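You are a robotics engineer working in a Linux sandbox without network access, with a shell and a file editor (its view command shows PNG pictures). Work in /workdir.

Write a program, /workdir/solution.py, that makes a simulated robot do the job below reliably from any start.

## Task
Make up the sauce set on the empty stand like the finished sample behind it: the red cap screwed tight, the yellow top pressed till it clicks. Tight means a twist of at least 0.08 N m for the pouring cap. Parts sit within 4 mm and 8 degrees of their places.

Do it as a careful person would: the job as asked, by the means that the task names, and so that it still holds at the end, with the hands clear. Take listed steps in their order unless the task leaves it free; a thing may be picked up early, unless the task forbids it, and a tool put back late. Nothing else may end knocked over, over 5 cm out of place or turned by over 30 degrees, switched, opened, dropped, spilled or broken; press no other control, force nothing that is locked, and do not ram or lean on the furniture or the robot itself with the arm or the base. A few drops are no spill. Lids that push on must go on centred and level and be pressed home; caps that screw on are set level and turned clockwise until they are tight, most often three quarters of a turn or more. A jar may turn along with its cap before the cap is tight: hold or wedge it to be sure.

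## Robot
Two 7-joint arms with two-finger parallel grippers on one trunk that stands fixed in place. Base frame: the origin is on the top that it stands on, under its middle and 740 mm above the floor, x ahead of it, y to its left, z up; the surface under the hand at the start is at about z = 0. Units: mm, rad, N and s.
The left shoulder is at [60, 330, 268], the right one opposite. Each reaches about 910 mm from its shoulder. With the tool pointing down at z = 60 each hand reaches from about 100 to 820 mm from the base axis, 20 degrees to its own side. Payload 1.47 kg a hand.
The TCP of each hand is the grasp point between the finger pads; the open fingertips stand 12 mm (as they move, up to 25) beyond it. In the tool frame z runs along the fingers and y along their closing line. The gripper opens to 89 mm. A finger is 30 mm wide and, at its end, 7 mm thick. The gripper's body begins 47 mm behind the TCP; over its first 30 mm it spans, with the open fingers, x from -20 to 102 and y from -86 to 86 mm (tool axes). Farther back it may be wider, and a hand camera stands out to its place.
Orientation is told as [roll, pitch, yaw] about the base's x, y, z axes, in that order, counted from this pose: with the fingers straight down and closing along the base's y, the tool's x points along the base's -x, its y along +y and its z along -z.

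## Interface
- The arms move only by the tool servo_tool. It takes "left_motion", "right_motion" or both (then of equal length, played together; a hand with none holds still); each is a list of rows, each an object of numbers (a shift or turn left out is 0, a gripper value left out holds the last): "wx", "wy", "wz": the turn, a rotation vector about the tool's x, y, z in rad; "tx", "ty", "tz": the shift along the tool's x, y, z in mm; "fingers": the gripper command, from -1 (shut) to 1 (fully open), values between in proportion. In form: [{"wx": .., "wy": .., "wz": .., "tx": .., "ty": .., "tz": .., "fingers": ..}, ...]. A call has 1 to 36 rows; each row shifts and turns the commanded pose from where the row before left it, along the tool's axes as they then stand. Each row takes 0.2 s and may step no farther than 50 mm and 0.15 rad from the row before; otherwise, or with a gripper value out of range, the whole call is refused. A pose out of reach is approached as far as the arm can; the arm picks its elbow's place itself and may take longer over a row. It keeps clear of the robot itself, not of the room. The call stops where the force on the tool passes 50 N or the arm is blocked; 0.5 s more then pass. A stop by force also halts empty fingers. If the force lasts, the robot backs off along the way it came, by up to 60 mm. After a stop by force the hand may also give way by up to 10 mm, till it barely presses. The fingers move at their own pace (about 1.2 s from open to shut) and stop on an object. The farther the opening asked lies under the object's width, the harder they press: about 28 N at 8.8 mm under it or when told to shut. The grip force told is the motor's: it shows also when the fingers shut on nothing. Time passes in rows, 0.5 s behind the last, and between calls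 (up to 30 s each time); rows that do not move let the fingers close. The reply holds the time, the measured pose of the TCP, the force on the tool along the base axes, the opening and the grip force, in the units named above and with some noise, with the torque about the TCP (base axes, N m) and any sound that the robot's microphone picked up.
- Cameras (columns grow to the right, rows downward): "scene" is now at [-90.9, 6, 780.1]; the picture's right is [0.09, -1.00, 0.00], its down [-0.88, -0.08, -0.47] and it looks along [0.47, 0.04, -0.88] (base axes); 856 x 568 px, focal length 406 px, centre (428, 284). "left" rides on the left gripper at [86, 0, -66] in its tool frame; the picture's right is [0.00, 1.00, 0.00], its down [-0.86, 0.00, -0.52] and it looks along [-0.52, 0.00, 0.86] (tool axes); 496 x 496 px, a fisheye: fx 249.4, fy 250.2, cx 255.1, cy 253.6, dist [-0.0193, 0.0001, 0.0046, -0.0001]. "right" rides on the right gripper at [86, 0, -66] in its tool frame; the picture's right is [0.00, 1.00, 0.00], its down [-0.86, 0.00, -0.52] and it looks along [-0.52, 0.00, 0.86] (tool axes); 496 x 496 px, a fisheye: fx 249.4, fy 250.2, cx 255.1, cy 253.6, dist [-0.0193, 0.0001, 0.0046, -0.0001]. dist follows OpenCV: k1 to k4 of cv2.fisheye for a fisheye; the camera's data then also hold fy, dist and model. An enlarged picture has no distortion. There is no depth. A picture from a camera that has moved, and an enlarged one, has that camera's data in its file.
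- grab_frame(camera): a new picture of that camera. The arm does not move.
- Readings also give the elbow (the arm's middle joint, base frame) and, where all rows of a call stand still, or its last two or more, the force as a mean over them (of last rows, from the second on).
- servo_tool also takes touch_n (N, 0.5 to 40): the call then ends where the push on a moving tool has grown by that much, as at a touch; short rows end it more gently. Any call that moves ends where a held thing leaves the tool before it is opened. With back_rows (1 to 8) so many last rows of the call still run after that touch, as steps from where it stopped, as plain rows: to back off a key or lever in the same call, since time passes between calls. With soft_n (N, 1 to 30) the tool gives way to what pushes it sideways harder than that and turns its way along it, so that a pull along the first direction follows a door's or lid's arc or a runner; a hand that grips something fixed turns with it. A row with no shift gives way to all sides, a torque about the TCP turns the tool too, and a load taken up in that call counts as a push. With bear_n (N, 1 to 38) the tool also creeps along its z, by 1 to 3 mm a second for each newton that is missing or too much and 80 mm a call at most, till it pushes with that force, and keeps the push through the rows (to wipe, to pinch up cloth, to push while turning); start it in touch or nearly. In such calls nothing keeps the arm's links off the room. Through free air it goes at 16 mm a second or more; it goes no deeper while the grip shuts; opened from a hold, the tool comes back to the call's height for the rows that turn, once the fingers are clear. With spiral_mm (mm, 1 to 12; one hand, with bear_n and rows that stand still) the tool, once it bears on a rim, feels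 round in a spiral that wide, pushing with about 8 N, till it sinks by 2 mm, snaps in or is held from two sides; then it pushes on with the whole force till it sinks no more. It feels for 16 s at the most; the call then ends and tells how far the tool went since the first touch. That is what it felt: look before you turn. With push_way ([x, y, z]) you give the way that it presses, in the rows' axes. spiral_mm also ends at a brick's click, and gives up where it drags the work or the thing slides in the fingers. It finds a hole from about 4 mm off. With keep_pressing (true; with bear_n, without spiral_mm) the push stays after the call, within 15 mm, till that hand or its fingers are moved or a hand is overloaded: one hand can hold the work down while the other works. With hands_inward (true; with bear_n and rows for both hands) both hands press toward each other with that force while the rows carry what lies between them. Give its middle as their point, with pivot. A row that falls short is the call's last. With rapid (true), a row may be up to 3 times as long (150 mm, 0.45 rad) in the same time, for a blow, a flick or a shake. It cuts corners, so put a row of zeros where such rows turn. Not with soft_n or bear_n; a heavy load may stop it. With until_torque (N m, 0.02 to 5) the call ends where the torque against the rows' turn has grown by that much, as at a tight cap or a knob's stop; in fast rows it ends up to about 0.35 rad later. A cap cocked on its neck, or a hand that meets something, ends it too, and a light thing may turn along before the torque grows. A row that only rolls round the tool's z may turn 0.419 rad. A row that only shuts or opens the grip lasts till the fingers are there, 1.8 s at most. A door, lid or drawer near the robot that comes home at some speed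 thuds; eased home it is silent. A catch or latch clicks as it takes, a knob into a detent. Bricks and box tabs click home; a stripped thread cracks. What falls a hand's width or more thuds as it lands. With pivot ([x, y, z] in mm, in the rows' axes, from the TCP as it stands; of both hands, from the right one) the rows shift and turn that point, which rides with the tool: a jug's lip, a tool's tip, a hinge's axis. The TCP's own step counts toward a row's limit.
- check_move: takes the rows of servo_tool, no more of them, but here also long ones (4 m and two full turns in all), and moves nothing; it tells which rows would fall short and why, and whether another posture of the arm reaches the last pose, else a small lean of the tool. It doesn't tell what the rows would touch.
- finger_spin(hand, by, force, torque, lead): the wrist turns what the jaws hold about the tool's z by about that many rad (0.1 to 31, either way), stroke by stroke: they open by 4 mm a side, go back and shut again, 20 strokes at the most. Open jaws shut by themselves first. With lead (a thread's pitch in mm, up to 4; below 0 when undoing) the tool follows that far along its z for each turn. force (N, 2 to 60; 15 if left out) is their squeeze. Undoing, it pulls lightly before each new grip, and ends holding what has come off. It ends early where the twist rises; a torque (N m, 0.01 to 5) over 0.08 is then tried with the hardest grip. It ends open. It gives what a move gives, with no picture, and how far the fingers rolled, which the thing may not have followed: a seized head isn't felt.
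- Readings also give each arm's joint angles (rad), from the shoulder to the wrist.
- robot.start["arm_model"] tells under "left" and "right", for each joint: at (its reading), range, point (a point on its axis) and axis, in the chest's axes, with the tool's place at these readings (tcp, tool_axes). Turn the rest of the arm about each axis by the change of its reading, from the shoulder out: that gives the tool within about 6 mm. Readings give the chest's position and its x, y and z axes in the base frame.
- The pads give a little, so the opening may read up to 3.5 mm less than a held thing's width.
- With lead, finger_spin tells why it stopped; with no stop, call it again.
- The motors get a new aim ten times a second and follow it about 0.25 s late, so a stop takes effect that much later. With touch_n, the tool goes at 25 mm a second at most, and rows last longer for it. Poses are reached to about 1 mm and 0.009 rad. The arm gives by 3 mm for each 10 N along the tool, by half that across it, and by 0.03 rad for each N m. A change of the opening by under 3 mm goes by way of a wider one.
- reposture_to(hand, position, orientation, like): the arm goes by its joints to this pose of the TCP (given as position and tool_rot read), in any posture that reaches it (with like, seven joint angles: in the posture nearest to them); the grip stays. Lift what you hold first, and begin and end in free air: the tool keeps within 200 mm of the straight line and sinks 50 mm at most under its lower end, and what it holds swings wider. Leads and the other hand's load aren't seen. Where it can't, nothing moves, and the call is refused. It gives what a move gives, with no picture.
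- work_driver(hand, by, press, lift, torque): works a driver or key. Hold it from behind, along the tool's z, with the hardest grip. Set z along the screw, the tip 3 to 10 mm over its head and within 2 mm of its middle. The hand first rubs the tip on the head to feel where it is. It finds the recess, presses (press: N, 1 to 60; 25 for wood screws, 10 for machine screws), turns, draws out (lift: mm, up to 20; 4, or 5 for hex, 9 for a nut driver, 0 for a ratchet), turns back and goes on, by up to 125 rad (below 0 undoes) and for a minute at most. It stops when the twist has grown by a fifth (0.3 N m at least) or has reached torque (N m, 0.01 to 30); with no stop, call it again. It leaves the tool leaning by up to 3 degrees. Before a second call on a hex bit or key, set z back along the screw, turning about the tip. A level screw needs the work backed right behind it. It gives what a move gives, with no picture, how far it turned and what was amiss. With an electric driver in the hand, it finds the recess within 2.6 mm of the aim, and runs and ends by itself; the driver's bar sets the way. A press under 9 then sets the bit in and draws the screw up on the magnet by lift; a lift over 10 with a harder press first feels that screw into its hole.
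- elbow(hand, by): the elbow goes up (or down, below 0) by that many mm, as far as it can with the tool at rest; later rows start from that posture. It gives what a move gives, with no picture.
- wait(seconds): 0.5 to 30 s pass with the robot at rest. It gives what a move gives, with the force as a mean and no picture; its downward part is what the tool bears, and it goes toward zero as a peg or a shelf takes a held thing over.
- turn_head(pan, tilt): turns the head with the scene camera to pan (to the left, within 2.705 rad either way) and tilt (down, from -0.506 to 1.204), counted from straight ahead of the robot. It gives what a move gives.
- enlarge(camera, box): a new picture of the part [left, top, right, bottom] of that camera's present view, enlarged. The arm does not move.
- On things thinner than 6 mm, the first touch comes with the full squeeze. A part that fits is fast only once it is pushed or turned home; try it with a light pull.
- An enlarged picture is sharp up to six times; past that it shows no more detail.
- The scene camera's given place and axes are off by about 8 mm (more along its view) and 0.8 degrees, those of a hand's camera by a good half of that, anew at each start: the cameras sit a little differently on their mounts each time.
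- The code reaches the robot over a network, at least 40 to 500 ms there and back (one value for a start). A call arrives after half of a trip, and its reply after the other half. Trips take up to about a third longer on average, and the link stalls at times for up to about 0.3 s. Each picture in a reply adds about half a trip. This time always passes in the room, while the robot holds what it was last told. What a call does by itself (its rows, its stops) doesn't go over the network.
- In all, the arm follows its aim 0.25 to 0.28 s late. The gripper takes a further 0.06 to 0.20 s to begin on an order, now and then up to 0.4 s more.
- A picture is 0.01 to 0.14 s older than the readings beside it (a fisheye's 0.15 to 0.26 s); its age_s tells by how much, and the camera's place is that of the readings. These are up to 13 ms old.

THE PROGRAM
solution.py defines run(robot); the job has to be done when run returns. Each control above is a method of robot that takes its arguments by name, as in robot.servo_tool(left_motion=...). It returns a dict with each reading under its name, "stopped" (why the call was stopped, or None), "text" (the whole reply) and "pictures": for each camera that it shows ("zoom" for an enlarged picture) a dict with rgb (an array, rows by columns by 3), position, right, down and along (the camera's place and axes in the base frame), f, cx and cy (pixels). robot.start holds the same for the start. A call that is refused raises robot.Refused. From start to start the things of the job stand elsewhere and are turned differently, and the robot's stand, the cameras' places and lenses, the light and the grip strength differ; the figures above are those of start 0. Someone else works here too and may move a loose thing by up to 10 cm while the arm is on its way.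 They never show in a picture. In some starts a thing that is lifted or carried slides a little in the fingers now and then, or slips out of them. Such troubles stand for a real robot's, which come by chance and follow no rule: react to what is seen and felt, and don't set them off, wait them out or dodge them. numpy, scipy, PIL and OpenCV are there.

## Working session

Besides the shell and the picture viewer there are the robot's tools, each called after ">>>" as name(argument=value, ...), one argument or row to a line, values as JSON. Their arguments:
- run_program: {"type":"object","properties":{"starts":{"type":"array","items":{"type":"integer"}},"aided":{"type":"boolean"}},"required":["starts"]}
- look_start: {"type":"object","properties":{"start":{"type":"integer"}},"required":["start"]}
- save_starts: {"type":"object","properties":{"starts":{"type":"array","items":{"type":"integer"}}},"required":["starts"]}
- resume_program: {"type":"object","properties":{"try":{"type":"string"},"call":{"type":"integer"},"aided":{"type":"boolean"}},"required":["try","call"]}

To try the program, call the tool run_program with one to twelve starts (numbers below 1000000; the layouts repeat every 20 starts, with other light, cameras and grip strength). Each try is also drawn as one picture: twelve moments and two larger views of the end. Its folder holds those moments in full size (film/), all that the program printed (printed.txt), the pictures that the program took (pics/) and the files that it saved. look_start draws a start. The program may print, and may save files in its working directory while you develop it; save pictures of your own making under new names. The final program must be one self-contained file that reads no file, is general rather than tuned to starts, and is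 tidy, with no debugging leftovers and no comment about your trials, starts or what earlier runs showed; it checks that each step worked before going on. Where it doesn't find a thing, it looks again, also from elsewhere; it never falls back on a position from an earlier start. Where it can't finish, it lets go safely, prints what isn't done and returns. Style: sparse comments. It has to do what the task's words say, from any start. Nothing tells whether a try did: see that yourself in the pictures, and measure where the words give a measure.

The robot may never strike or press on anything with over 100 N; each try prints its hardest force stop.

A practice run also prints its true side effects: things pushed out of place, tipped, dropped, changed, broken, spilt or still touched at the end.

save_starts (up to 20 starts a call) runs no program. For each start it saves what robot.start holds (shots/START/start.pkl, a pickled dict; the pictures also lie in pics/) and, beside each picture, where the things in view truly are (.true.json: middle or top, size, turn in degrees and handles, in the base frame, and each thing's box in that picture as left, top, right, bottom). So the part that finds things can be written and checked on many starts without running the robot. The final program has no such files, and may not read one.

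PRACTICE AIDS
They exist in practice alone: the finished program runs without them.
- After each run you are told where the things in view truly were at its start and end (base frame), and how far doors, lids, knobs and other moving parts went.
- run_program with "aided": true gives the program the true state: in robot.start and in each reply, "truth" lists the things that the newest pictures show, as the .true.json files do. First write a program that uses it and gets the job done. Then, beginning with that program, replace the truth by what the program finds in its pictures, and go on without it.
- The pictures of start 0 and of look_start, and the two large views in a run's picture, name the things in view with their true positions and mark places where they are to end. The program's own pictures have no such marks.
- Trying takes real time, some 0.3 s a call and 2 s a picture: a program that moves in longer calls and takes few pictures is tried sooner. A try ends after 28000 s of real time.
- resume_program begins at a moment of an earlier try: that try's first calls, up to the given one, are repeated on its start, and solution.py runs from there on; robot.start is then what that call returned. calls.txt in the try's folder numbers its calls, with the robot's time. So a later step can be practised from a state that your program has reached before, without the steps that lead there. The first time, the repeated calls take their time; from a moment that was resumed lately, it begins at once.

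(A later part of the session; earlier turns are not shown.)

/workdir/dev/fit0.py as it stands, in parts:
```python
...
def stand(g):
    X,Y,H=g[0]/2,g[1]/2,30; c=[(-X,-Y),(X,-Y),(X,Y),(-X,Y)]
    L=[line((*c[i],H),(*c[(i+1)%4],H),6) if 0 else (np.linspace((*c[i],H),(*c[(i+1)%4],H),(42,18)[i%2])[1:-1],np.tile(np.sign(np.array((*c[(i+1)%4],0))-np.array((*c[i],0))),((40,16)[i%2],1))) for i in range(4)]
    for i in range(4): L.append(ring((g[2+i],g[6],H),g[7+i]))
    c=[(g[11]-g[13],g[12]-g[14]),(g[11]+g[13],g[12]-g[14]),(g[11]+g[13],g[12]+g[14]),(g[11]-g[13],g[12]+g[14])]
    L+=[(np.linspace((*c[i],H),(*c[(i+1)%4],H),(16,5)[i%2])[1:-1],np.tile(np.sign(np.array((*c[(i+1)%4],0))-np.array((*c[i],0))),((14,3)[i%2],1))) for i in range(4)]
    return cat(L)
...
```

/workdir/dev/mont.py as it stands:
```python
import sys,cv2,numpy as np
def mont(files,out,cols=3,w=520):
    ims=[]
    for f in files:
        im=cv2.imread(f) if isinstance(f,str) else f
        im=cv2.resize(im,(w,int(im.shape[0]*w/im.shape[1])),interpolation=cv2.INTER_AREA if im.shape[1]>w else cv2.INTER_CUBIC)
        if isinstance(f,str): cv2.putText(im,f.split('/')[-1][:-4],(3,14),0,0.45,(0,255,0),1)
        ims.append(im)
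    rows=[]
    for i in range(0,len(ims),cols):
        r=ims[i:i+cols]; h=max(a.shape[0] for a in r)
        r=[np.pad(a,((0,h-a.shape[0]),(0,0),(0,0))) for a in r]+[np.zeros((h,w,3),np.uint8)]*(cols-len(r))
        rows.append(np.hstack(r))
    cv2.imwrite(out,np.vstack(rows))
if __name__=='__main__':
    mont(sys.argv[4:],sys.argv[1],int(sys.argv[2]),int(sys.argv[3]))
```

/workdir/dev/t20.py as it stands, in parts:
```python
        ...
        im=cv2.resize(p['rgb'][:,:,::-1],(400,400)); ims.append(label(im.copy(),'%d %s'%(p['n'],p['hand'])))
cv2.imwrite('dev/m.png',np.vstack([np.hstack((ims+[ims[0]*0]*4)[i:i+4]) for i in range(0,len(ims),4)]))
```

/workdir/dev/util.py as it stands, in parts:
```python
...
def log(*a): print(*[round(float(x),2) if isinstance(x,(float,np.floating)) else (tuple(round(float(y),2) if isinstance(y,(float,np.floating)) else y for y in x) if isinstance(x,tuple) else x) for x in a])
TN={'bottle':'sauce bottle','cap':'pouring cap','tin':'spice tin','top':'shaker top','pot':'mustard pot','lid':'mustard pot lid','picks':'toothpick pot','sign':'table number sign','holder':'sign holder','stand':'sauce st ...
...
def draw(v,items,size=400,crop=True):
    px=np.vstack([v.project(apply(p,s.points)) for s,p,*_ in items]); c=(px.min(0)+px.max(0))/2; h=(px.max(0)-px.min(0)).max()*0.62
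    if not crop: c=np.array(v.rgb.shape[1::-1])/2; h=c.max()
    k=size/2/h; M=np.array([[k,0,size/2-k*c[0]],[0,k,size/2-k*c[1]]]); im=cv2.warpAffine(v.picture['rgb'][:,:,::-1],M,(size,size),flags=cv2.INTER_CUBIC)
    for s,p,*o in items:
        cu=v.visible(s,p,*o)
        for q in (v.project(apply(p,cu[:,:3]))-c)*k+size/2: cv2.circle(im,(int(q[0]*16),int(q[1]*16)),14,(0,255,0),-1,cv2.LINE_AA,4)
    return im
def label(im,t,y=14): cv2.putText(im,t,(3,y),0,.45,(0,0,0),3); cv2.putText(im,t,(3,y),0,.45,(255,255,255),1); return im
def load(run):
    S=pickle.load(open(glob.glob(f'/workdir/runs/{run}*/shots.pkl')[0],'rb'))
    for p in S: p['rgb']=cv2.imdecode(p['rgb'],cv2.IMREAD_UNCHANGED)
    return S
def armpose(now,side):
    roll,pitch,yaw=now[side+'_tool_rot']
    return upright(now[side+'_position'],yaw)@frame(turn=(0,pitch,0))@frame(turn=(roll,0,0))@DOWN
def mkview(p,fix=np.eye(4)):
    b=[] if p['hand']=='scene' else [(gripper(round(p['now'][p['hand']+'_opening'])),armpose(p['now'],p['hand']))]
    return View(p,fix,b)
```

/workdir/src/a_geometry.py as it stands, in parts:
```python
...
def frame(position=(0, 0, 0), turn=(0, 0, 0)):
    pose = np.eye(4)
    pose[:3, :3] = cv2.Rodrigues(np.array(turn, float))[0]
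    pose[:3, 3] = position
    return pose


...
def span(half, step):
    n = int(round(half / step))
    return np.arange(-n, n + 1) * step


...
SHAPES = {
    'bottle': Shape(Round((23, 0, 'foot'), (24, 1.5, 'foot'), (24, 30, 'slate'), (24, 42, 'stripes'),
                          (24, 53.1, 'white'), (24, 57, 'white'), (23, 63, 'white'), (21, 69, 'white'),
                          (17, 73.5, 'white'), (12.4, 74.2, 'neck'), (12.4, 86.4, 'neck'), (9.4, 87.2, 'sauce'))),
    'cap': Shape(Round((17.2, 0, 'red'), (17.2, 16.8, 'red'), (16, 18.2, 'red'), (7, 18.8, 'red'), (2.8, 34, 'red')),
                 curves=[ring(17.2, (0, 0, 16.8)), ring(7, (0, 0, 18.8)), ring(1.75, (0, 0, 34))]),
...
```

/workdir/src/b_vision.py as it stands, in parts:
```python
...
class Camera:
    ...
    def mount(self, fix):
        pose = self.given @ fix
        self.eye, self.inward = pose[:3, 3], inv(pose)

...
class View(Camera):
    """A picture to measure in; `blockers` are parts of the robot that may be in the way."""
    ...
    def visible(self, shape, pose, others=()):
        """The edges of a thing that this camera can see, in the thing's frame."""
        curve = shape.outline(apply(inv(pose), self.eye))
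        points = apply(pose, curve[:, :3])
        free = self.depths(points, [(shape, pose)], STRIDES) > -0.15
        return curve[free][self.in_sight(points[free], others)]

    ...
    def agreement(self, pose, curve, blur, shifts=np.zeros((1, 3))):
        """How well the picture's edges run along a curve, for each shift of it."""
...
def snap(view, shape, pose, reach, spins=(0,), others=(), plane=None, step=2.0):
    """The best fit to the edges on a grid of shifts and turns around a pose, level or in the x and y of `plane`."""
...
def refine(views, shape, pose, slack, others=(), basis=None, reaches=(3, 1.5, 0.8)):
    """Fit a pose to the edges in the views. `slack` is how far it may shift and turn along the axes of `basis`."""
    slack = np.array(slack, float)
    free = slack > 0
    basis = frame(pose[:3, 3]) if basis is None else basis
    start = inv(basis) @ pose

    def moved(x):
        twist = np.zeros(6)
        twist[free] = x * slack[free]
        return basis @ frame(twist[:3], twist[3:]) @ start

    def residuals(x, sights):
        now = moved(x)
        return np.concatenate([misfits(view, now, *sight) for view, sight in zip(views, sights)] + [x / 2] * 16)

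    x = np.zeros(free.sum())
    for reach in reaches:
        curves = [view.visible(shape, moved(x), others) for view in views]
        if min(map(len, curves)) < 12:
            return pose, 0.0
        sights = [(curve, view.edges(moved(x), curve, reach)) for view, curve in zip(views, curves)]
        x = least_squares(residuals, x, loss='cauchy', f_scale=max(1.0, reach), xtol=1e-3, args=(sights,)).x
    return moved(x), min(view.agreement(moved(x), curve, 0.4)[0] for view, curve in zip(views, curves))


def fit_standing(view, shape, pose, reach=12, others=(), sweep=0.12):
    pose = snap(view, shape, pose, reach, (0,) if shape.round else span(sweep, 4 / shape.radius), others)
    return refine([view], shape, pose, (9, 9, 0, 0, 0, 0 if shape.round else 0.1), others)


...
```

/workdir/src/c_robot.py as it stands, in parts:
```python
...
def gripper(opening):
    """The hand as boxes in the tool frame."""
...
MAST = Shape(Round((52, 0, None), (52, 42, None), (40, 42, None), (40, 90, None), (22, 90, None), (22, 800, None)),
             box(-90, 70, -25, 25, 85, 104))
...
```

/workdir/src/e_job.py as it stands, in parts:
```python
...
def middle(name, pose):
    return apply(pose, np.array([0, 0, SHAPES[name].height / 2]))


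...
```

>>> run_program(
  starts=[3,4,5,7,8,12,14,15,16,17,28,24],
  aided=true,
)

```text
start 3: the program ran to its end; ended at 127 s after 71 calls; force stops 0; side effects: none; picture: runs/022_start3/film.png
truly, at the start (base frame, mm): sauce stand middle [301.0, -46.0, 15.0], turned -90.0 degrees; sauce bottle middle [168.0, -244.0, 44.0], turned 84.0 degrees; spice tin middle [132.0, 66.0, 31.0], turned 23.0 degrees; mustard pot middle [456.0, -111.0, 23.0], turned -95.0 degrees; toothpick pot middle [385.0, 19.0, 33.0], turned -168.0 degrees; table number sign middle [271.0, 279.0, 66.0], turned -93.0 degrees; mustard pot lid middle [441.0, 189.0, 14.0], turned -161.0 degrees; pouring cap middle [312.0, 127.0, 17.0], turned -136.0 degrees; shaker top middle [420.0, -229.0, 7.0], turned -53.0 degrees; sample pouring cap middle [564.0, 62.0, 101.0], turned -90.0 degrees; sample sauce bottle middle [564.0, 62.0, 54.0], turned -90.0 degrees; sample mustard pot lid middle [564.0, -70.0, 63.0], turned -90.0 degrees; sample toothpick pot middle [564.0, -130.0, 43.0], turned -90.0 degrees; sample shaker top middle [564.0, -6.0, 69.0], turned 0.0 degrees; sample mustard pot middle [564.0, -70.0, 33.0], turned -90.0 degrees; sample spice tin middle [564.0, -6.0, 41.0], turned 0.0 degrees
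truly, at the end (base frame, mm): sauce stand middle [301.0, -46.0, 15.0], turned -90.0 degrees; sauce bottle middle [168.0, -244.0, 44.0], turned 84.0 degrees; spice tin middle [132.0, 66.0, 31.0], turned 23.0 degrees; mustard pot middle [456.0, -111.0, 23.0], turned -95.0 degrees; toothpick pot middle [385.0, 19.0, 33.0], turned -168.0 degrees; table number sign middle [334.0, -46.0, 68.0], turned 90.0 degrees; mustard pot lid middle [441.0, 189.0, 14.0], turned -161.0 degrees; pouring cap middle [312.0, 127.0, 17.0], turned -136.0 degrees; shaker top middle [420.0, -229.0, 7.0], turned -53.0 degrees; sign holder middle [271.0, 279.0, 12.0], turned -93.0 degrees
The sauce set is made up.

start 4: the program ran to its end; ended at 130 s after 69 calls; force stops 0; side effects: none; picture: runs/022_start4/film.png
truly, at the start (base frame, mm): sauce stand middle [279.0, -58.0, 15.0], turned -87.0 degrees; sauce bottle middle [399.0, -140.0, 44.0], turned -52.0 degrees; spice tin middle [396.0, -20.0, 31.0], turned 126.0 degrees; mustard pot middle [217.0, -257.0, 23.0], turned 91.0 degrees; toothpick pot middle [396.0, 130.0, 33.0], turned 129.0 degrees; table number sign middle [228.0, 290.0, 66.0], turned -118.0 degrees; mustard pot lid middle [132.0, 30.0, 14.0], turned 101.0 degrees; pouring cap middle [376.0, 74.0, 17.0], turned -84.0 degrees; shaker top middle [311.0, -311.0, 7.0], turned 68.0 degrees; sample pouring cap middle [564.0, 62.0, 101.0], turned -90.0 degrees; sample sauce bottle middle [564.0, 62.0, 54.0], turned -90.0 degrees; sample shaker top middle [564.0, -6.0, 69.0], turned 0.0 degrees; sample spice tin middle [564.0, -6.0, 41.0], turned 0.0 degrees; sample table number sign middle [614.0, -30.0, 68.0], turned -90.0 degrees; sample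 mustard pot lid middle [564.0, -70.0, 63.0], turned -90.0 degrees; sample sauce stand middle [580.0, -30.0, 15.0], turned -90.0 degrees
truly, at the end (base frame, mm): sauce stand middle [279.0, -58.0, 15.0], turned -87.0 degrees; sauce bottle middle [399.0, -140.0, 44.0], turned -52.0 degrees; spice tin middle [396.0, -20.0, 31.0], turned 126.0 degrees; mustard pot middle [217.0, -257.0, 23.0], turned 91.0 degrees; toothpick pot middle [396.0, 130.0, 33.0], turned 129.0 degrees; table number sign middle [312.0, -55.0, 68.0], turned -87.0 degrees; mustard pot lid middle [132.0, 30.0, 14.0], turned 101.0 degrees; pouring cap middle [376.0, 74.0, 17.0], turned -84.0 degrees; shaker top middle [311.0, -311.0, 7.0], turned 68.0 degrees; sign holder middle [228.0, 290.0, 12.0], turned -117.0 degrees
The sauce set is made up.

start 5: the program ran to its end; ended at 211 s after 143 calls; force stops 0; side effects: none; picture: runs/022_start5/film.png
truly, at the start (base frame, mm): sauce stand middle [300.0, -70.0, 15.0], turned 171.0 degrees; sauce bottle middle [72.0, -208.0, 44.0], turned 79.0 degrees; spice tin middle [206.0, 297.0, 31.0], turned -126.0 degrees; mustard pot middle [343.0, -283.0, 23.0], turned 106.0 degrees; toothpick pot middle [394.0, 61.0, 33.0], turned -68.0 degrees; table number sign middle [290.0, 209.0, 66.0], turned -77.0 degrees; mustard pot lid middle [296.0, 86.0, 14.0], turned 59.0 degrees; pouring cap middle [90.0, 25.0, 17.0], turned -52.0 degrees; shaker top middle [321.0, -202.0, 7.0], turned -157.0 degrees; sample pouring cap middle [514.0, 62.0, 101.0], turned -90.0 degrees; sample sauce bottle middle [514.0, 62.0, 54.0], turned -90.0 degrees; sample shaker top middle [514.0, -6.0, 69.0], turned 0.0 degrees; sample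 mustard pot lid middle [514.0, -70.0, 63.0], turned -90.0 degrees; sign holder middle [290.0, 209.0, 12.0], turned -77.0 degrees; sample toothpick pot middle [514.0, -130.0, 43.0], turned -90.0 degrees; sample spice tin middle [514.0, -6.0, 41.0], turned 0.0 degrees
truly, at the end (base frame, mm): sauce stand middle [299.0, -70.0, 15.0], turned 171.0 degrees; sauce bottle middle [72.0, -208.0, 44.0], turned 79.0 degrees; spice tin middle [206.0, 297.0, 31.0], turned -126.0 degrees; mustard pot middle [343.0, -283.0, 23.0], turned 106.0 degrees; toothpick pot middle [394.0, 61.0, 33.0], turned -68.0 degrees; table number sign middle [294.0, -104.0, 68.0], turned -11.0 degrees; mustard pot lid middle [296.0, 86.0, 14.0], turned 59.0 degrees; pouring cap middle [90.0, 25.0, 17.0], turned -52.0 degrees; shaker top middle [321.0, -202.0, 7.0], turned -157.0 degrees
The sauce set is made up.

start 7: the program ran to its end; ended at 159 s after 88 calls; force stops 0; side effects: none; picture: runs/022_start7/film.png
truly, at the start (base frame, mm): sauce stand middle [311.0, -2.0, 15.0], turned -90.0 degrees; sauce bottle middle [74.0, -111.0, 44.0], turned 108.0 degrees; spice tin middle [344.0, 287.0, 31.0], turned 108.0 degrees; mustard pot middle [420.0, -73.0, 23.0], turned 55.0 degrees; toothpick pot middle [473.0, 187.0, 33.0], turned -64.0 degrees; table number sign middle [247.0, 233.0, 66.0], turned -86.0 degrees; mustard pot lid middle [366.0, 184.0, 14.0], turned 26.0 degrees; pouring cap middle [203.0, 107.0, 17.0], turned -71.0 degrees; shaker top middle [274.0, -271.0, 7.0], turned 80.0 degrees; sample mustard pot lid middle [564.0, -70.0, 63.0], turned -90.0 degrees; sample toothpick pot middle [564.0, -130.0, 43.0], turned -90.0 degrees; sample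 shaker top middle [564.0, -6.0, 69.0], turned 0.0 degrees; sample mustard pot middle [564.0, -70.0, 33.0], turned -90.0 degrees; sample table number sign middle [614.0, -30.0, 68.0], turned -90.0 degrees; sample pouring cap middle [564.0, 62.0, 101.0], turned -90.0 degrees; sample spice tin middle [564.0, -6.0, 41.0], turned 0.0 degrees
truly, at the end (base frame, mm): sauce stand middle [311.0, -2.0, 15.0], turned -90.0 degrees; sauce bottle middle [74.0, -111.0, 44.0], turned 108.0 degrees; spice tin middle [344.0, 287.0, 31.0], turned 108.0 degrees; mustard pot middle [420.0, -73.0, 23.0], turned 55.0 degrees; toothpick pot middle [473.0, 187.0, 33.0], turned -64.0 degrees; table number sign middle [345.0, -2.0, 68.0], turned 91.0 degrees; mustard pot lid middle [366.0, 184.0, 14.0], turned 26.0 degrees; pouring cap middle [203.0, 107.0, 17.0], turned -71.0 degrees; shaker top middle [274.0, -271.0, 7.0], turned 80.0 degrees
The sauce set is made up.

start 8: the program ran to its end; ended at 153 s after 71 calls; force stops 0; side effects: none; picture: runs/022_start8/film.png
truly, at the start (base frame, mm): sauce stand middle [262.0, 43.0, 15.0], turned -86.0 degrees; sauce bottle middle [366.0, -95.0, 44.0], turned -98.0 degrees; spice tin middle [467.0, 249.0, 31.0], turned 18.0 degrees; mustard pot middle [153.0, 146.0, 23.0], turned -97.0 degrees; toothpick pot middle [409.0, 28.0, 33.0], turned 176.0 degrees; table number sign middle [157.0, 405.0, 66.0], turned -53.0 degrees; mustard pot lid middle [287.0, 304.0, 14.0], turned 101.0 degrees; pouring cap middle [205.0, 233.0, 17.0], turned 142.0 degrees; shaker top middle [191.0, -143.0, 7.0], turned -121.0 degrees; sample toothpick pot middle [514.0, -30.0, 43.0], turned -90.0 degrees; sample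 mustard pot lid middle [514.0, 30.0, 63.0], turned -90.0 degrees; sample mustard pot middle [514.0, 30.0, 33.0], turned -90.0 degrees; sample shaker top middle [514.0, 94.0, 69.0], turned 0.0 degrees; sample card middle [530.0, -180.0, 35.0], turned -90.0 degrees; sample table number sign middle [564.0, 70.0, 68.0], turned -90.0 degrees; sample pouring cap middle [514.0, 162.0, 101.0], turned -90.0 degrees
truly, at the end (base frame, mm): sauce stand middle [262.0, 43.0, 15.0], turned -86.0 degrees; sauce bottle middle [366.0, -95.0, 44.0], turned -98.0 degrees; spice tin middle [467.0, 249.0, 31.0], turned 18.0 degrees; mustard pot middle [153.0, 146.0, 23.0], turned -97.0 degrees; toothpick pot middle [409.0, 28.0, 33.0], turned 176.0 degrees; table number sign middle [295.0, 46.0, 68.0], turned 94.0 degrees; mustard pot lid middle [287.0, 304.0, 14.0], turned 101.0 degrees; pouring cap middle [205.0, 233.0, 17.0], turned 142.0 degrees; shaker top middle [191.0, -143.0, 7.0], turned -121.0 degrees; sign holder middle [157.0, 405.0, 12.0], turned -54.0 degrees
The sauce set is made up.

start 12: the program ran to its end; ended at 145 s after 76 calls; force stops 0; side effects: none; picture: runs/022_start12/film.png
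truly, at the start (base frame, mm): sauce stand middle [354.0, -31.0, 15.0], turned -83.0 degrees; sauce bottle middle [175.0, -237.0, 44.0], turned -13.0 degrees; spice tin middle [129.0, -20.0, 31.0], turned -102.0 degrees; mustard pot middle [361.0, -234.0, 23.0], turned 129.0 degrees; toothpick pot middle [430.0, 170.0, 33.0], turned 63.0 degrees; table number sign middle [300.0, 280.0, 66.0], turned -121.0 degrees; mustard pot lid middle [176.0, 248.0, 14.0], turned -175.0 degrees; pouring cap middle [186.0, 111.0, 17.0], turned -92.0 degrees; shaker top middle [248.0, -323.0, 7.0], turned -138.0 degrees; sample pouring cap middle [564.0, 62.0, 101.0], turned -90.0 degrees; sample sauce bottle middle [564.0, 62.0, 54.0], turned -90.0 degrees; sign holder middle [300.0, 280.0, 12.0], turned -121.0 degrees; sample shaker top middle [564.0, -6.0, 69.0], turned 0.0 degrees; sample mustard pot lid middle [564.0, -70.0, 63.0], turned -90.0 degrees; sample spice tin middle [564.0, -6.0, 41.0], turned 0.0 degrees; sample toothpick pot middle [564.0, -130.0, 43.0], turned -90.0 degrees
truly, at the end (base frame, mm): sauce stand middle [354.0, -31.0, 15.0], turned -83.0 degrees; sauce bottle middle [175.0, -237.0, 44.0], turned -13.0 degrees; spice tin middle [129.0, -20.0, 31.0], turned -102.0 degrees; mustard pot middle [361.0, -234.0, 23.0], turned 129.0 degrees; toothpick pot middle [430.0, 170.0, 33.0], turned 63.0 degrees; table number sign middle [388.0, -26.0, 68.0], turned 97.0 degrees; mustard pot lid middle [176.0, 248.0, 14.0], turned -175.0 degrees; pouring cap middle [186.0, 111.0, 17.0], turned -92.0 degrees; shaker top middle [248.0, -323.0, 7.0], turned -138.0 degrees; sign holder middle [300.0, 280.0, 12.0], turned -121.0 degrees
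The sauce set is made up.

start 14: the program ran to its end; ended at 155 s after 73 calls; force stops 0; side effects: none; picture: runs/022_start14/film.png
truly, at the start (base frame, mm): sauce stand middle [289.0, 65.0, 15.0], turned -91.0 degrees; sauce bottle middle [265.0, -176.0, 44.0], turned -22.0 degrees; spice tin middle [137.0, 204.0, 31.0], turned -148.0 degrees; mustard pot middle [412.0, 3.0, 23.0], turned -170.0 degrees; toothpick pot middle [477.0, -85.0, 33.0], turned -161.0 degrees; table number sign middle [351.0, 367.0, 66.0], turned -127.0 degrees; mustard pot lid middle [161.0, 68.0, 14.0], turned 148.0 degrees; pouring cap middle [356.0, 249.0, 17.0], turned 52.0 degrees; shaker top middle [251.0, -269.0, 7.0], turned 4.0 degrees; sample pouring cap middle [564.0, 162.0, 101.0], turned -90.0 degrees; sample sauce bottle middle [564.0, 162.0, 54.0], turned -90.0 degrees; sample shaker top middle [564.0, 94.0, 69.0], turned 0.0 degrees; sign holder middle [351.0, 367.0, 12.0], turned -127.0 degrees; sample spice tin middle [564.0, 94.0, 41.0], turned 0.0 degrees; sample mustard pot lid middle [564.0, 30.0, 63.0], turned -90.0 degrees; sample table number sign middle [614.0, 70.0, 68.0], turned -90.0 degrees
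truly, at the end (base frame, mm): sauce stand middle [289.0, 65.0, 15.0], turned -91.0 degrees; sauce bottle middle [265.0, -176.0, 44.0], turned -22.0 degrees; spice tin middle [137.0, 204.0, 31.0], turned -148.0 degrees; mustard pot middle [412.0, 3.0, 23.0], turned -170.0 degrees; toothpick pot middle [477.0, -85.0, 33.0], turned -161.0 degrees; table number sign middle [323.0, 65.0, 68.0], turned 89.0 degrees; mustard pot lid middle [161.0, 68.0, 14.0], turned 148.0 degrees; pouring cap middle [356.0, 249.0, 17.0], turned 52.0 degrees; shaker top middle [251.0, -269.0, 7.0], turned 4.0 degrees; sign holder middle [350.0, 367.0, 12.0], turned -126.0 degrees; divider middle [90.0, -890.0, 36.0], turned -90.0 degrees; divider holder middle [90.0, -890.0, 11.0], turned -90.0 degrees
The sauce set is made up.

start 15: the program ran to its end; ended at 127 s after 65 calls; force stops 0; side effects: none; picture: runs/022_start15/film.png
truly, at the start (base frame, mm): sauce stand middle [308.0, -91.0, 15.0], turned -91.0 degrees; sauce bottle middle [200.0, -24.0, 44.0], turned 158.0 degrees; spice tin middle [293.0, 200.0, 31.0], turned 145.0 degrees; mustard pot middle [482.0, -223.0, 23.0], turned -166.0 degrees; toothpick pot middle [475.0, 47.0, 33.0], turned 82.0 degrees; table number sign middle [400.0, 117.0, 66.0], turned -65.0 degrees; mustard pot lid middle [405.0, -86.0, 14.0], turned -3.0 degrees; pouring cap middle [180.0, 55.0, 17.0], turned 13.0 degrees; shaker top middle [216.0, -201.0, 7.0], turned 94.0 degrees; sample pouring cap middle [564.0, 12.0, 101.0], turned -90.0 degrees; sign holder middle [400.0, 117.0, 12.0], turned -65.0 degrees; sample mustard pot lid middle [564.0, -120.0, 63.0], turned -90.0 degrees; sample toothpick pot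 middle [564.0, -180.0, 43.0], turned -90.0 degrees; sample shaker top middle [564.0, -56.0, 69.0], turned 0.0 degrees; sample sauce bottle middle [564.0, 12.0, 54.0], turned -90.0 degrees; sample mustard pot middle [564.0, -120.0, 33.0], turned -90.0 degrees
truly, at the end (base frame, mm): sauce stand middle [308.0, -91.0, 15.0], turned -91.0 degrees; sauce bottle middle [200.0, -24.0, 44.0], turned 158.0 degrees; spice tin middle [293.0, 200.0, 31.0], turned 145.0 degrees; mustard pot middle [482.0, -223.0, 23.0], turned -166.0 degrees; toothpick pot middle [475.0, 47.0, 33.0], turned 82.0 degrees; table number sign middle [342.0, -91.0, 68.0], turned -91.0 degrees; mustard pot lid middle [405.0, -86.0, 14.0], turned -3.0 degrees; pouring cap middle [180.0, 55.0, 17.0], turned 13.0 degrees; shaker top middle [216.0, -201.0, 7.0], turned 94.0 degrees
The sauce set is made up.

start 16: the program ran to its end; ended at 130 s after 65 calls; force stops 0; side effects: none; picture: runs/022_start16/film.png
truly, at the start (base frame, mm): sauce stand middle [286.0, 48.0, 15.0], turned -100.0 degrees; sauce bottle middle [482.0, -89.0, 44.0], turned 11.0 degrees; spice tin middle [424.0, 108.0, 31.0], turned 154.0 degrees; mustard pot middle [400.0, 29.0, 23.0], turned -8.0 degrees; toothpick pot middle [91.0, -14.0, 33.0], turned -32.0 degrees; table number sign middle [299.0, 383.0, 66.0], turned -92.0 degrees; mustard pot lid middle [424.0, 425.0, 14.0], turned -14.0 degrees; pouring cap middle [288.0, 269.0, 17.0], turned 98.0 degrees; shaker top middle [317.0, -143.0, 7.0], turned -128.0 degrees; sample pouring cap middle [564.0, 162.0, 101.0], turned -90.0 degrees; sample mustard pot lid middle [564.0, 30.0, 63.0], turned -90.0 degrees; sample toothpick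 pot middle [564.0, -30.0, 43.0], turned -90.0 degrees; sample shaker top middle [564.0, 94.0, 69.0], turned 0.0 degrees; sign holder middle [299.0, 383.0, 12.0], turned -92.0 degrees; sample mustard pot middle [564.0, 30.0, 33.0], turned -90.0 degrees; sample sauce bottle middle [564.0, 162.0, 54.0], turned -90.0 degrees
truly, at the end (base frame, mm): sauce stand middle [286.0, 48.0, 15.0], turned -100.0 degrees; sauce bottle middle [482.0, -89.0, 44.0], turned 11.0 degrees; spice tin middle [424.0, 108.0, 31.0], turned 154.0 degrees; mustard pot middle [400.0, 29.0, 23.0], turned -8.0 degrees; toothpick pot middle [91.0, -14.0, 33.0], turned -32.0 degrees; table number sign middle [320.0, 42.0, 68.0], turned -100.0 degrees; mustard pot lid middle [424.0, 425.0, 14.0], turned -14.0 degrees; pouring cap middle [288.0, 269.0, 17.0], turned 98.0 degrees; shaker top middle [317.0, -143.0, 7.0], turned -128.0 degrees; sign holder middle [299.0, 383.0, 12.0], turned -92.0 degrees; divider middle [90.0, -890.0, 36.0], turned -90.0 degrees; divider holder middle [90.0, -890.0, 11.0], turned -90.0 degrees
The sauce set is made up.

start 17: the program ran to its end; ended at 133 s after 69 calls; force stops 0; side effects: none; picture: runs/022_start17/film.png
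truly, at the start (base frame, mm): sauce stand middle [292.0, 40.0, 15.0], turned -87.0 degrees; sauce bottle middle [133.0, -128.0, 44.0], turned -73.0 degrees; spice tin middle [148.0, 214.0, 31.0], turned -176.0 degrees; mustard pot middle [483.0, 43.0, 23.0], turned -77.0 degrees; toothpick pot middle [402.0, -93.0, 33.0], turned -92.0 degrees; table number sign middle [334.0, 415.0, 66.0], turned -79.0 degrees; mustard pot lid middle [421.0, 137.0, 14.0], turned -61.0 degrees; pouring cap middle [269.0, 287.0, 17.0], turned 11.0 degrees; shaker top middle [207.0, -178.0, 7.0], turned 169.0 degrees; sample pouring cap middle [564.0, 162.0, 101.0], turned -90.0 degrees; sample shaker top middle [564.0, 94.0, 69.0], turned 0.0 degrees; sample sauce bottle middle [564.0, 162.0, 54.0], turned -90.0 degrees; sample spice tin middle [564.0, 94.0, 41.0], turned 0.0 degrees; sample mustard pot lid middle [564.0, 30.0, 63.0], turned -90.0 degrees; sample toothpick pot middle [564.0, -30.0, 43.0], turned -90.0 degrees; sample table number sign middle [614.0, 70.0, 68.0], turned -90.0 degrees
truly, at the end (base frame, mm): sauce stand middle [292.0, 40.0, 15.0], turned -87.0 degrees; sauce bottle middle [133.0, -128.0, 44.0], turned -73.0 degrees; spice tin middle [148.0, 214.0, 31.0], turned -176.0 degrees; mustard pot middle [483.0, 43.0, 23.0], turned -77.0 degrees; toothpick pot middle [402.0, -93.0, 33.0], turned -92.0 degrees; table number sign middle [326.0, 41.0, 68.0], turned 93.0 degrees; mustard pot lid middle [421.0, 137.0, 14.0], turned -61.0 degrees; pouring cap middle [269.0, 287.0, 17.0], turned 11.0 degrees; shaker top middle [207.0, -178.0, 7.0], turned 169.0 degrees; sign holder middle [334.0, 415.0, 12.0], turned -79.0 degrees; divider middle [90.0,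 -890.0, 36.0], turned -90.0 degrees; divider holder middle [90.0, -890.0, 11.0], turned -90.0 degrees
The sauce set is made up.

start 28: the program ran to its end; ended at 192 s after 105 calls; force stops 0; side effects: none; picture: runs/022_start28/film.png
truly, at the start (base frame, mm): sauce stand middle [262.0, 43.0, 15.0], turned -86.0 degrees; sauce bottle middle [366.0, -95.0, 44.0], turned -98.0 degrees; spice tin middle [467.0, 249.0, 31.0], turned 18.0 degrees; mustard pot middle [153.0, 146.0, 23.0], turned -97.0 degrees; toothpick pot middle [409.0, 28.0, 33.0], turned 176.0 degrees; table number sign middle [157.0, 405.0, 66.0], turned -53.0 degrees; mustard pot lid middle [287.0, 304.0, 14.0], turned 101.0 degrees; pouring cap middle [205.0, 233.0, 17.0], turned 142.0 degrees; shaker top middle [191.0, -143.0, 7.0], turned -120.0 degrees; sample mustard pot lid middle [514.0, 30.0, 63.0], turned -90.0 degrees; sample toothpick pot middle [514.0, -30.0, 43.0], turned -90.0 degrees; sample shaker top middle [514.0, 94.0, 69.0], turned 0.0 degrees; sample mustard pot middle [514.0, 30.0, 33.0], turned -90.0 degrees; sample pouring cap middle [514.0, 162.0, 101.0], turned -90.0 degrees; sample table number sign middle [564.0, 70.0, 68.0], turned -90.0 degrees; sample spice tin middle [514.0, 94.0, 41.0], turned 0.0 degrees
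truly, at the end (base frame, mm): sauce stand middle [262.0, 43.0, 15.0], turned -86.0 degrees; sauce bottle middle [366.0, -95.0, 44.0], turned -98.0 degrees; spice tin middle [467.0, 249.0, 31.0], turned 18.0 degrees; mustard pot middle [153.0, 146.0, 23.0], turned -97.0 degrees; toothpick pot middle [409.0, 28.0, 33.0], turned 176.0 degrees; table number sign middle [296.0, 47.0, 68.0], turned -85.0 degrees; mustard pot lid middle [287.0, 304.0, 14.0], turned 101.0 degrees; pouring cap middle [205.0, 233.0, 17.0], turned 142.0 degrees; shaker top middle [191.0, -143.0, 7.0], turned -120.0 degrees; sign holder middle [157.0, 405.0, 12.0], turned -53.0 degrees; divider middle [40.0, -890.0, 36.0], turned -90.0 degrees
Trouble: the left arm cannot take the table sign that way.
Trouble: the left arm cannot take the table sign that way.
The sauce set is made up.

start 24: the program ran to its end; ended at 123 s after 70 calls; force stops 0; side effects: none; picture: runs/022_start24/film.png
truly, at the start (base frame, mm): sauce stand middle [279.0, -58.0, 15.0], turned -87.0 degrees; sauce bottle middle [399.0, -140.0, 44.0], turned -52.0 degrees; spice tin middle [396.0, -20.0, 31.0], turned 126.0 degrees; mustard pot middle [217.0, -257.0, 23.0], turned 91.0 degrees; toothpick pot middle [396.0, 130.0, 33.0], turned 129.0 degrees; table number sign middle [228.0, 290.0, 66.0], turned -118.0 degrees; mustard pot lid middle [132.0, 30.0, 14.0], turned 101.0 degrees; pouring cap middle [376.0, 74.0, 17.0], turned -84.0 degrees; shaker top middle [311.0, -311.0, 7.0], turned 68.0 degrees; sample pouring cap middle [564.0, 62.0, 101.0], turned -90.0 degrees; sample sauce bottle middle [564.0, 62.0, 54.0], turned -90.0 degrees; sample shaker top middle [564.0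, -6.0, 69.0], turned 0.0 degrees; sample card middle [580.0, -280.0, 35.0], turned -90.0 degrees; sample toothpick pot middle [564.0, -130.0, 43.0], turned -90.0 degrees; sample mustard pot lid middle [564.0, -70.0, 63.0], turned -90.0 degrees; sample spice tin middle [564.0, -6.0, 41.0], turned 0.0 degrees
truly, at the end (base frame, mm): sauce stand middle [279.0, -58.0, 15.0], turned -87.0 degrees; sauce bottle middle [399.0, -140.0, 44.0], turned -52.0 degrees; spice tin middle [396.0, -20.0, 31.0], turned 126.0 degrees; mustard pot middle [217.0, -257.0, 23.0], turned 91.0 degrees; toothpick pot middle [396.0, 130.0, 33.0], turned 129.0 degrees; table number sign middle [312.0, -56.0, 68.0], turned -87.0 degrees; mustard pot lid middle [132.0, 30.0, 14.0], turned 101.0 degrees; pouring cap middle [376.0, 74.0, 17.0], turned -84.0 degrees; shaker top middle [311.0, -311.0, 7.0], turned 68.0 degrees; sign holder middle [228.0, 290.0, 12.0], turned -118.0 degrees
The sauce set is made up.
```

```bash
cd /workdir; for s in 3 4 7 8 12 14 15 16 17 24 28 5; do echo "== $s"; grep -E "TRUTH held| front | sign 0| down |inspect|REPLY" runs/022_start$s/log.txt | grep -v "measure\|hold sign" | cut -c8-130 | awk '/TRUTH held/{t=$0; next} /front/{f=$3; next} / sign 0/{sub(/.*err/,"err",t); print $0, "F",f,t; next} {print}' | head -24; done
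```

```text
== 3
#0 STEP sign 0.0 F  
#57 sign 0.79 [ 0.02 -2.    4.  ] [-0.11 -1.85  2.42] [0.14 0.03 0.29] F 0.92 err [ 0.09 -1.82  1.99] tilt 0 vs 0.03 yaw 90.0 vs -89.59
#64 down sign True 1.13 [ 0.2  1.4 -0.2] [-1.06 -0.12]
#68 inspect sign [-0.58 -0.14 -0.1 ] -0.16 0.09
== 4
#0 STEP sign 0.0 F  
#56 sign 0.79 [-0.   -0.01  2.  ] [-0.05 -0.22 -0.43] [-0.37  0.1  -0.21] F 0.91 err [ 1.24 -0.35 -0.79] tilt 0 vs 0.15 yaw -88.0 vs 92.6
#62 down sign True 0.65 [0.2 0.9 0.2] [-0.5   0.97]
#66 inspect sign [-0.64  0.86  0.18] 0.13 0.1
== 7
#0 STEP sign 0.0 F  
#55 sign 0.74 [-0.03 -1.97  6.01] [-0.   -2.48  2.26] [-0.33  0.1  -0.05] F 0.93 err [-0.38 -1.23  2.52] tilt 1 vs 0.31 yaw 91.0 vs 89.54
#62 down sign True 19.43 [ 0.2 -0.1  0.9] [-0.18  0.  ]
#65 sign 0.76 [ 0.01  0.01 16.  ] [-0.05 -0.56 17.79] [-0.21  0.05  0.09] F 0.94 err [-1.4   0.93 17.94] tilt 0 vs 0.07 yaw 92.0 vs 90.01
#70 down sign True 19.94 [ 0.4 -0.4  0.4] [-1.03 -0.01]
#73 sign 0.73 [ 0.05 -0.01 16.  ] [ 0.12  0.43 15.43] [ 0.36 -0.11  0.02] F 0.93 err [-0.48  1.73 15.49] tilt 0 vs 0.17 yaw 91.0 vs 89.82
#76 down sign True 19.94 [0.2 0.  0.4] [ 0.03 -0.99]
#79 sign 0.7 [0. 0. 2.] [-0.1  -0.25 -2.09] [-0.26  0.11 -0.14] F 0.94 err [-0.57  1.22 -2.65] tilt 0 vs 0.05 yaw 91.0 vs 89.83
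#81 down sign True 0.15 [ 0.5 -0.1  0.3] [-0.16  0.56]
#85 inspect sign [0.04 0.82 0.08] 1.47 0.19
== 8
#0 STEP sign 0.0 F  
#56 sign 0.67 [-0.01  0.   -4.  ] [-0.55  0.49 -3.27] [ 0.1   0.59 -0.19] F 0.9 err [ 0.71 -0.23  6.69] tilt 1 vs 0.15 yaw 94.0 vs 94.24
#59 down sign False -6.48 [0.2 0.3 0.4] [ 0.1  -0.35]
#62 sign 0.67 [-0.   -0.02  6.  ] [ 0.05 -0.77  7.61] [-0.05 -0.02  0.14] F 0.91 err [ 0.63 -0.49  6.52] tilt 0 vs 0.21 yaw 94.0 vs 94.06
#64 down sign True 1.05 [0.  0.3 0.4] [-0.76  0.65]
#68 inspect sign [-0.8   0.25  0.74] 0.2 0.22
== 12
#0 STEP sign 0.0 F  
#57 sign 0.81 [ 0.24 -2.    1.99] [ 0.34 -2.15  2.09] [-0.64 -0.13  0.39] F 0.92 err [ 1.65 -1.41  0.56] tilt 0 vs 0.29 yaw 97.0 vs -83.14
#59 down sign True 21.53 [0.3 0.3 0.8] [ 1.24 -0.27]
#62 sign 0.82 [-0.    0.01  2.  ] [ 0.33 -0.78  0.89] [-0.05 -0.13 -0.13] F 0.92 err [1.4  0.29 0.24] tilt 0 vs 0.15 yaw 96.0 vs -83.27
#69 down sign True 0.55 [-0.6 -0.3 -0.1] [1.02 0.98]
#73 inspect sign [ 0.78  0.9  -0.09] -0.29 0.3
== 14
#0 STEP sign 0.0 F  
#62 sign 0.66 [-0.06 -2.    4.  ] [-0.18 -2.46  1.54] [-0.21  0.    0.53] F 0.9 err [ 0.69 -1.81  1.01] tilt 1 vs 0.22 yaw 89.0 vs -91.36
#66 down sign True 1.22 [ 0.5 -0.4  0.1] [0.76 0.56]
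#70 inspect sign [ 0.58 -0.83 -0.08] -0.14 0.37
== 15
#0 STEP sign 0.0 F  
#55 sign 0.8 [ 0. -0.  2.] [-0.01 -0.56  0.68] [-0.83  0.09 -0.15] F 0.92 err [-0.24 -0.48  0.15] tilt 1 vs 0.14 yaw -91.0 vs -91.3
#58 down sign True 1.04 [-0.2  0.6  0.2] [0.42 0.15]
#62 inspect sign [ 0.3   0.21 -0.22] -0.04 0.07
== 16
#0 STEP sign 0.0 F  
#56 sign 0.71 [ 0.01 -0.01  2.  ] [ 0.45 -1.21  0.39] [-0.75 -0.09 -1.11] F 0.91 err [-0.23 -1.48  0.29] tilt 0 vs 0.43 yaw -101.0 vs 79.53
#58 down sign True 0.99 [0.2 0.1 1. ] [ 1.19 -0.3 ]
#62 inspect sign [ 0.71 -0.11 -0.09] 0.34 0.3
== 17
#0 STEP sign 0.0 F  
#55 sign 0.77 [-0.09  2.   -0.  ] [-0.39  1.22 -3.23] [-0.87  0.13  0.17] F 0.9 err [-0.16  0.74 -1.35] tilt 1 vs 0.18 yaw 93.0 vs 92.51
#62 down sign True -0.85 [0.2 1.1 0.3] [0.67 0.11]
#66 inspect sign [ 0.38 -0.58 -0.07] 0.15 0.26
== 24
#0 STEP sign 0.0 F  
#56 sign 0.83 [ 0.07 -2.01  3.99] [-0.04 -1.24  2.02] [-0.4   0.04 -0.31] F 0.91 err [ 0.01 -0.88  1.1 ] tilt 0 vs 0.23 yaw -87.0 vs 92.4
#63 down sign True 1.6 [ 0.  -0.3  0.3] [-0.38  0.96]
#67 inspect sign [-0.11  0.74  1.05] 0.25 0.29
== 28
#0 STEP sign 0.0 F  
#38    REPLY check_move {'left hand would fall short': "row 2 (row 2: the arm would meet the robot's body; short by 21.0 mm
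#45    REPLY check_move {'left hand would fall short': "row 2 (row 2: the arm would meet the robot's body; short by 18.0 mm
#69 sign 0.7 [0.01 0.02 8.  ] [-2.7  -0.05 -0.81] [-0.28  1.36  0.39] F 0.92 err [-0.47  0.3   9.27] tilt 0 vs 0.14 yaw -85.0 vs -85.96
#71 down sign True 10.2 [-0.3 -0.3  1.1] [-0.09 -1.08]
#74 sign 0.7 [ 0.    0.07 12.  ] [1.77 0.67 1.31] [ 0.19 -0.91  0.16] F 0.92 err [-0.09 -0.34 11.58] tilt 2 vs 0.32 yaw -85.0 vs -85.58
#81 down sign False -6.46 [-0.7 -0.6  0.6] [0.87 0.78]
#84 sign 0.67 [-0.03 -0.03  6.  ] [ 1.12 -0.15  6.73] [-0.05 -0.49 -0.49] F 0.92 err [-0.28 -0.8   7.05] tilt 1 vs 0.36 yaw -86.0 vs -85.78
#91 down sign True 18.95 [0.6 0.  0.2] [-0.37  0.46]
#94 sign 0.68 [-0.   -0.01  2.  ] [0.15 0.18 0.59] [ 0.05 -0.16  0.3 ] F 0.92 err [-1.23 -0.95  0.84] tilt 0 vs 0.19 yaw -85.0 vs -85.64
#98 down sign True -0.51 [-0.2  0.5  0.1] [1.72 1.11]
#102 inspect sign [ 1.12  1.18 -0.41] 0.18 0.09
== 5
#0 STEP sign 0.0 F  
#57 sign 0.84 [-3.96  0.65 14.1 ] [-5.21  0.98 14.94] [-0.55 -5.2  -0.14] F 0.83 err [ 0.65  0.45 -0.92] tilt 1 vs 0.02 yaw -9.0 vs -9.28
#64 down sign True 22.9 [-0.3  1.   1.5] [-0.53 -0.59]
#67 sign 0.8 [-5.87  0.98 12.12] [ 1.29 -0.39 15.85] [0.36 1.25 0.96] F 0.84 err [ 6.54 -0.9   5.42] tilt 2 vs 0.3 yaw -9.0 vs -9.05
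#74 down sign True 22.17 [0.1 0.2 1.4] [ 0.2  -0.02]
#77 sign 0.73 [-5.89  0.98 14.11] [-2.08  0.04 14.11] [0.8  4.55 0.75] F 0.84 err [ 4.    0.17 23.72] tilt 3 vs 0.12 yaw -10.0 vs -9.54
#85 down sign True 7.82 [-0.4  0.3  0.3] [ 0.34 -0.46]
#88 sign 0.7 [-2.82  0.41 -6.05] [ 3.4  -0.59  7.67] [-0.42 -3.04  0.36] F 0.84 err [ 0.93  0.19 10.93] tilt 7 vs 1.46 yaw -11.0 vs -9.2
#95 down sign True 17.9 [ 0.2 -0.6  0.4] [0.72 0.61]
#98 sign 0.83 [ 8.9  -1.46 -5.95] [ 4.83 -0.7   6.78] [-0.84 -4.72 -0.45] F 0.84 err [0.4  1.37 1.73] tilt 3 vs 0.21 yaw -11.0 vs -9.24
#100 down sign True 23.07 [1.1 0.5 0.9] [-0.48 -0.7 ]
#103 sign 0.72 [ 4.96 -0.8  16.21] [ 6.43 -1.19 19.31] [-0.75 -4.61  0.03] F 0.84 err [ 0.52  1.19 23.03] tilt 2 vs 0.14 yaw -11.0 vs -9.29
#108 down sign True 13.95 [-0.1 -0.3  0.5] [ 1.34 -0.65]
#111 sign 0.84 [-5.9   0.95  6.12] [-7.36  1.35  6.81] [ 1.12  5.84 -0.08] F 0.85 err [-0.94  1.47  3.95] tilt 7 vs 0.24 yaw -11.0 vs -9.27
#114 down sign True 22.54 [0.7 0.4 1. ] [0.01 1.18]
#117 sign 0.83 [ 1.97 -0.32 -2.01] [ 0.14 -0.13  0.28] [-0.03 -0.02  0.13] F 0.85 err [ 0.33  0.09 -2.25] tilt 1 vs 0.15 yaw -11.0 vs -9.33
#120 down sign True 22.93 [-0.5  0.8 -0.3] [-0.72 -1.07]
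#123 sign 0.81 [ 1.96 -0.32 -4.  ] [-0.42  0.16 -0.97] [ 0.07  0.01 -0.21] F 0.84 err [ 0.17  0.48 -4.  ] tilt 1 vs 0.14 yaw -11.0 vs -9.2
#130 down sign True 22.72 [-0.8 -0.1  1.2] [0.73 1.11]
#133 sign 0.82 [ 3.95 -0.63 -8.  ] [-0.21  0.05 -0.68] [-0.02  0.07 -0.17] F 0.85 err [ 0.21  0.89 -3.56] tilt 1 vs 0.14 yaw -11.0 vs -9.31
#136 down sign True 2.67 [0.3 0.2 0.7] [-0.64 -0.29]
#140 inspect sign [ 0.53 -1.18  0.5 ] -0.46 0.56
```

```bash
cd /workdir && export OMP_NUM_THREADS=1 OPENBLAS_NUM_THREADS=1 && python3 - <<'E'
def sub(path, old, new, count=1):
    s=open(path).read()
    assert s.count(old)>=1, (path, old)
    open(path,'w').write(s.replace(old,new,count))
sub('src/b_vision.py','''    return moved(x), min(view.agreement(moved(x), curve, 0.4)[0] for view, curve in zip(views, curves))
''','''    supports = [max(0, view.agreement(moved(x), curve, 0.4)[0]) for view, curve in zip(views, curves)]
    return moved(x), np.prod(supports) ** (1 / len(views))
''')
E
cat > dev/t22.py <<'E'
from util import *
fixed=[(MAST,np.eye(4))]
ims=[]
for run in sys.argv[1:]:
    S=load(run)
    for a,b in zip(S,S[1:]):
        if b['hand']=='scene' and b['held'] and b['held'][0]=='sign':
            view=mkview(a,a['fix'][a['hand']]); P=armpose(a['now'],a['hand']); was=P@b['held'][1]; shape=SHAPES['sign']
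            hand=(gripper(6),P); bodies=[(SHAPES[n],p) for n,p in b['poses'].items()]; stand=b['poses']['stand']
            front=View(b); oth=[(SHAPES[n],p) for n,p in b['poses'].items() if n!='stand']+[hand,(shape,was)]
            seen=fit_standing(front,SHAPES['stand'],stand,30,oth,0.03)[0]; seen,s=refine([front],SHAPES['stand'],seen,(20,20,20,.02,.02,.02),oth)
            front.mount(inv(front.given)@stand@inv(seen)@front.given); others=bodies+[hand]
            face=was@frame((0,0,20),(np.pi/2,0,0)); t=np.array(b['truth'][TN['sign']]['centre'])
            start=snap(front,shape,was,24,span(.15,.05),others,face); out=[]
            for g in (was,start):
                pose,s=refine([view,front],shape,g,(4,4,1,.005,.01,.05),others,face)
                out+=[s,np.array([v.agreement(pose,v.visible(shape,pose,others),.4)[0] for v in (view,front)]),(t-middle('sign',pose))@was[:3,:3]]
            log(run,b['n'],(t-middle('sign',was))@was[:3,:3],'|',*out)
            ims.append(label(draw(front,[(shape,pose,others)],320),run+' %d'%b['n']))
cv2.imwrite('dev/m.png',np.vstack([np.hstack((ims+[ims[0]*0]*5)[i:i+5]) for i in range(0,len(ims),5)]))
E
python3 dev/t22.py 022_start28 022_start8 022_start7 022_start12 022_start14 022_start16 022_start17; ls -la runs/022_start5
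```

```text
022_start28 69 [-0.31 -0.46  9.27] | 0.72 [0.7  0.76] [ 0.02  0.84 10.12] 0.75 [0.67 0.85] [ 0.15 -0.72  0.68]
022_start28 74 [ 0.4  -0.12 11.58] | 0.73 [0.69 0.76] [ 0.8  -1.   10.25] 0.76 [0.69 0.85] [ 0.81 -1.48  0.42]
022_start28 84 [ 0.75 -0.3   7.05] | 0.61 [0.47 0.78] [ 0.61 -0.25  9.94] 0.76 [0.68 0.85] [ 0.65 -0.93  0.3 ]
022_start28 94 [ 0.85 -1.3   0.84] | 0.75 [0.68 0.85] [ 0.98 -1.34  0.32] 0.76 [0.67 0.85] [ 0.98 -1.29  0.25]
022_start8 56 [-0.28 -0.68  6.69] | 0.7 [0.75 0.67] [-0.67 -0.59 10.02] 0.7 [0.76 0.67] [-0.67 -0.59 10.04]
022_start8 62 [-0.51 -0.59  6.53] | 0.65 [0.77 0.56] [ 0.13 -0.6   8.61] 0.73 [0.8  0.67] [ 0.15 -0.61 -1.08]
022_start7 55 [-1.24  0.37  2.51] | 0.8 [0.87 0.75] [0.91 0.49 0.27] 0.79 [0.86 0.73] [0.87 0.49 0.28]
022_start7 65 [ 0.91  1.42 17.94] | 0.72 [0.84 0.62] [ 1.29  1.44 16.55] 0.78 [0.82 0.75] [1.27 1.41 0.14]
022_start7 73 [ 1.74  0.53 15.49] | 0.73 [0.84 0.63] [ 1.56  0.57 16.34] 0.77 [0.81 0.74] [1.65 0.51 0.09]
022_start7 79 [ 1.22  0.57 -2.65] | 0.77 [0.85 0.7 ] [ 1.19  0.59 -0.56] 0.77 [0.85 0.7 ] [ 1.23  0.59 -0.57]
022_start12 57 [1.59 1.48 0.57] | 0.83 [0.86 0.8 ] [ 0.08  1.45 -1.54] 0.83 [0.86 0.8 ] [ 0.08  1.45 -1.55]
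022_start12 62 [-0.12  1.43  0.24] | 0.84 [0.86 0.81] [-0.89  1.29 -0.6 ] 0.84 [0.86 0.81] [-0.88  1.3  -0.62]
022_start14 62 [1.8  0.74 1.01] | 0.77 [0.89 0.66] [-0.44  0.85 -0.5 ] 0.76 [0.87 0.66] [-0.32  0.93 -0.94]
022_start16 56 [-1.49 -0.04  0.3 ] | 0.79 [0.88 0.71] [-1.11  0.4  -0.12] 0.79 [0.88 0.71] [-1.11  0.39 -0.13]
022_start17 55 [ 0.74  0.13 -1.35] | 0.84 [0.91 0.77] [-1.35 -0.05  1.91] 0.84 [0.91 0.77] [-1.35 -0.05  1.9 ]
total 6564
drwxr-xr-x  4 agent agent    4096 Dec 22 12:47 .
drwxr-xr-x 66 agent agent    4096 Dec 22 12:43 ..
-rw-r--r--  1 agent agent    3028 Jan  1  1970 calls.txt
drwxr-xr-x  2 agent agent    4096 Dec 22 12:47 film
-rw-r--r--  1 agent agent 1464323 Jan  1  1970 film.png
-rw-r--r--  1 agent agent   11413 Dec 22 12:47 log.txt
drwxr-xr-x  2 agent agent    4096 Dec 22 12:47 pics
-rw-r--r--  1 agent agent      26 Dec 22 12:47 printed.txt
-rw-r--r--  1 agent agent 5138535 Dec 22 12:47 shots.pkl
-rw-r--r--  1 agent agent   74786 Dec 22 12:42 solution.py
```

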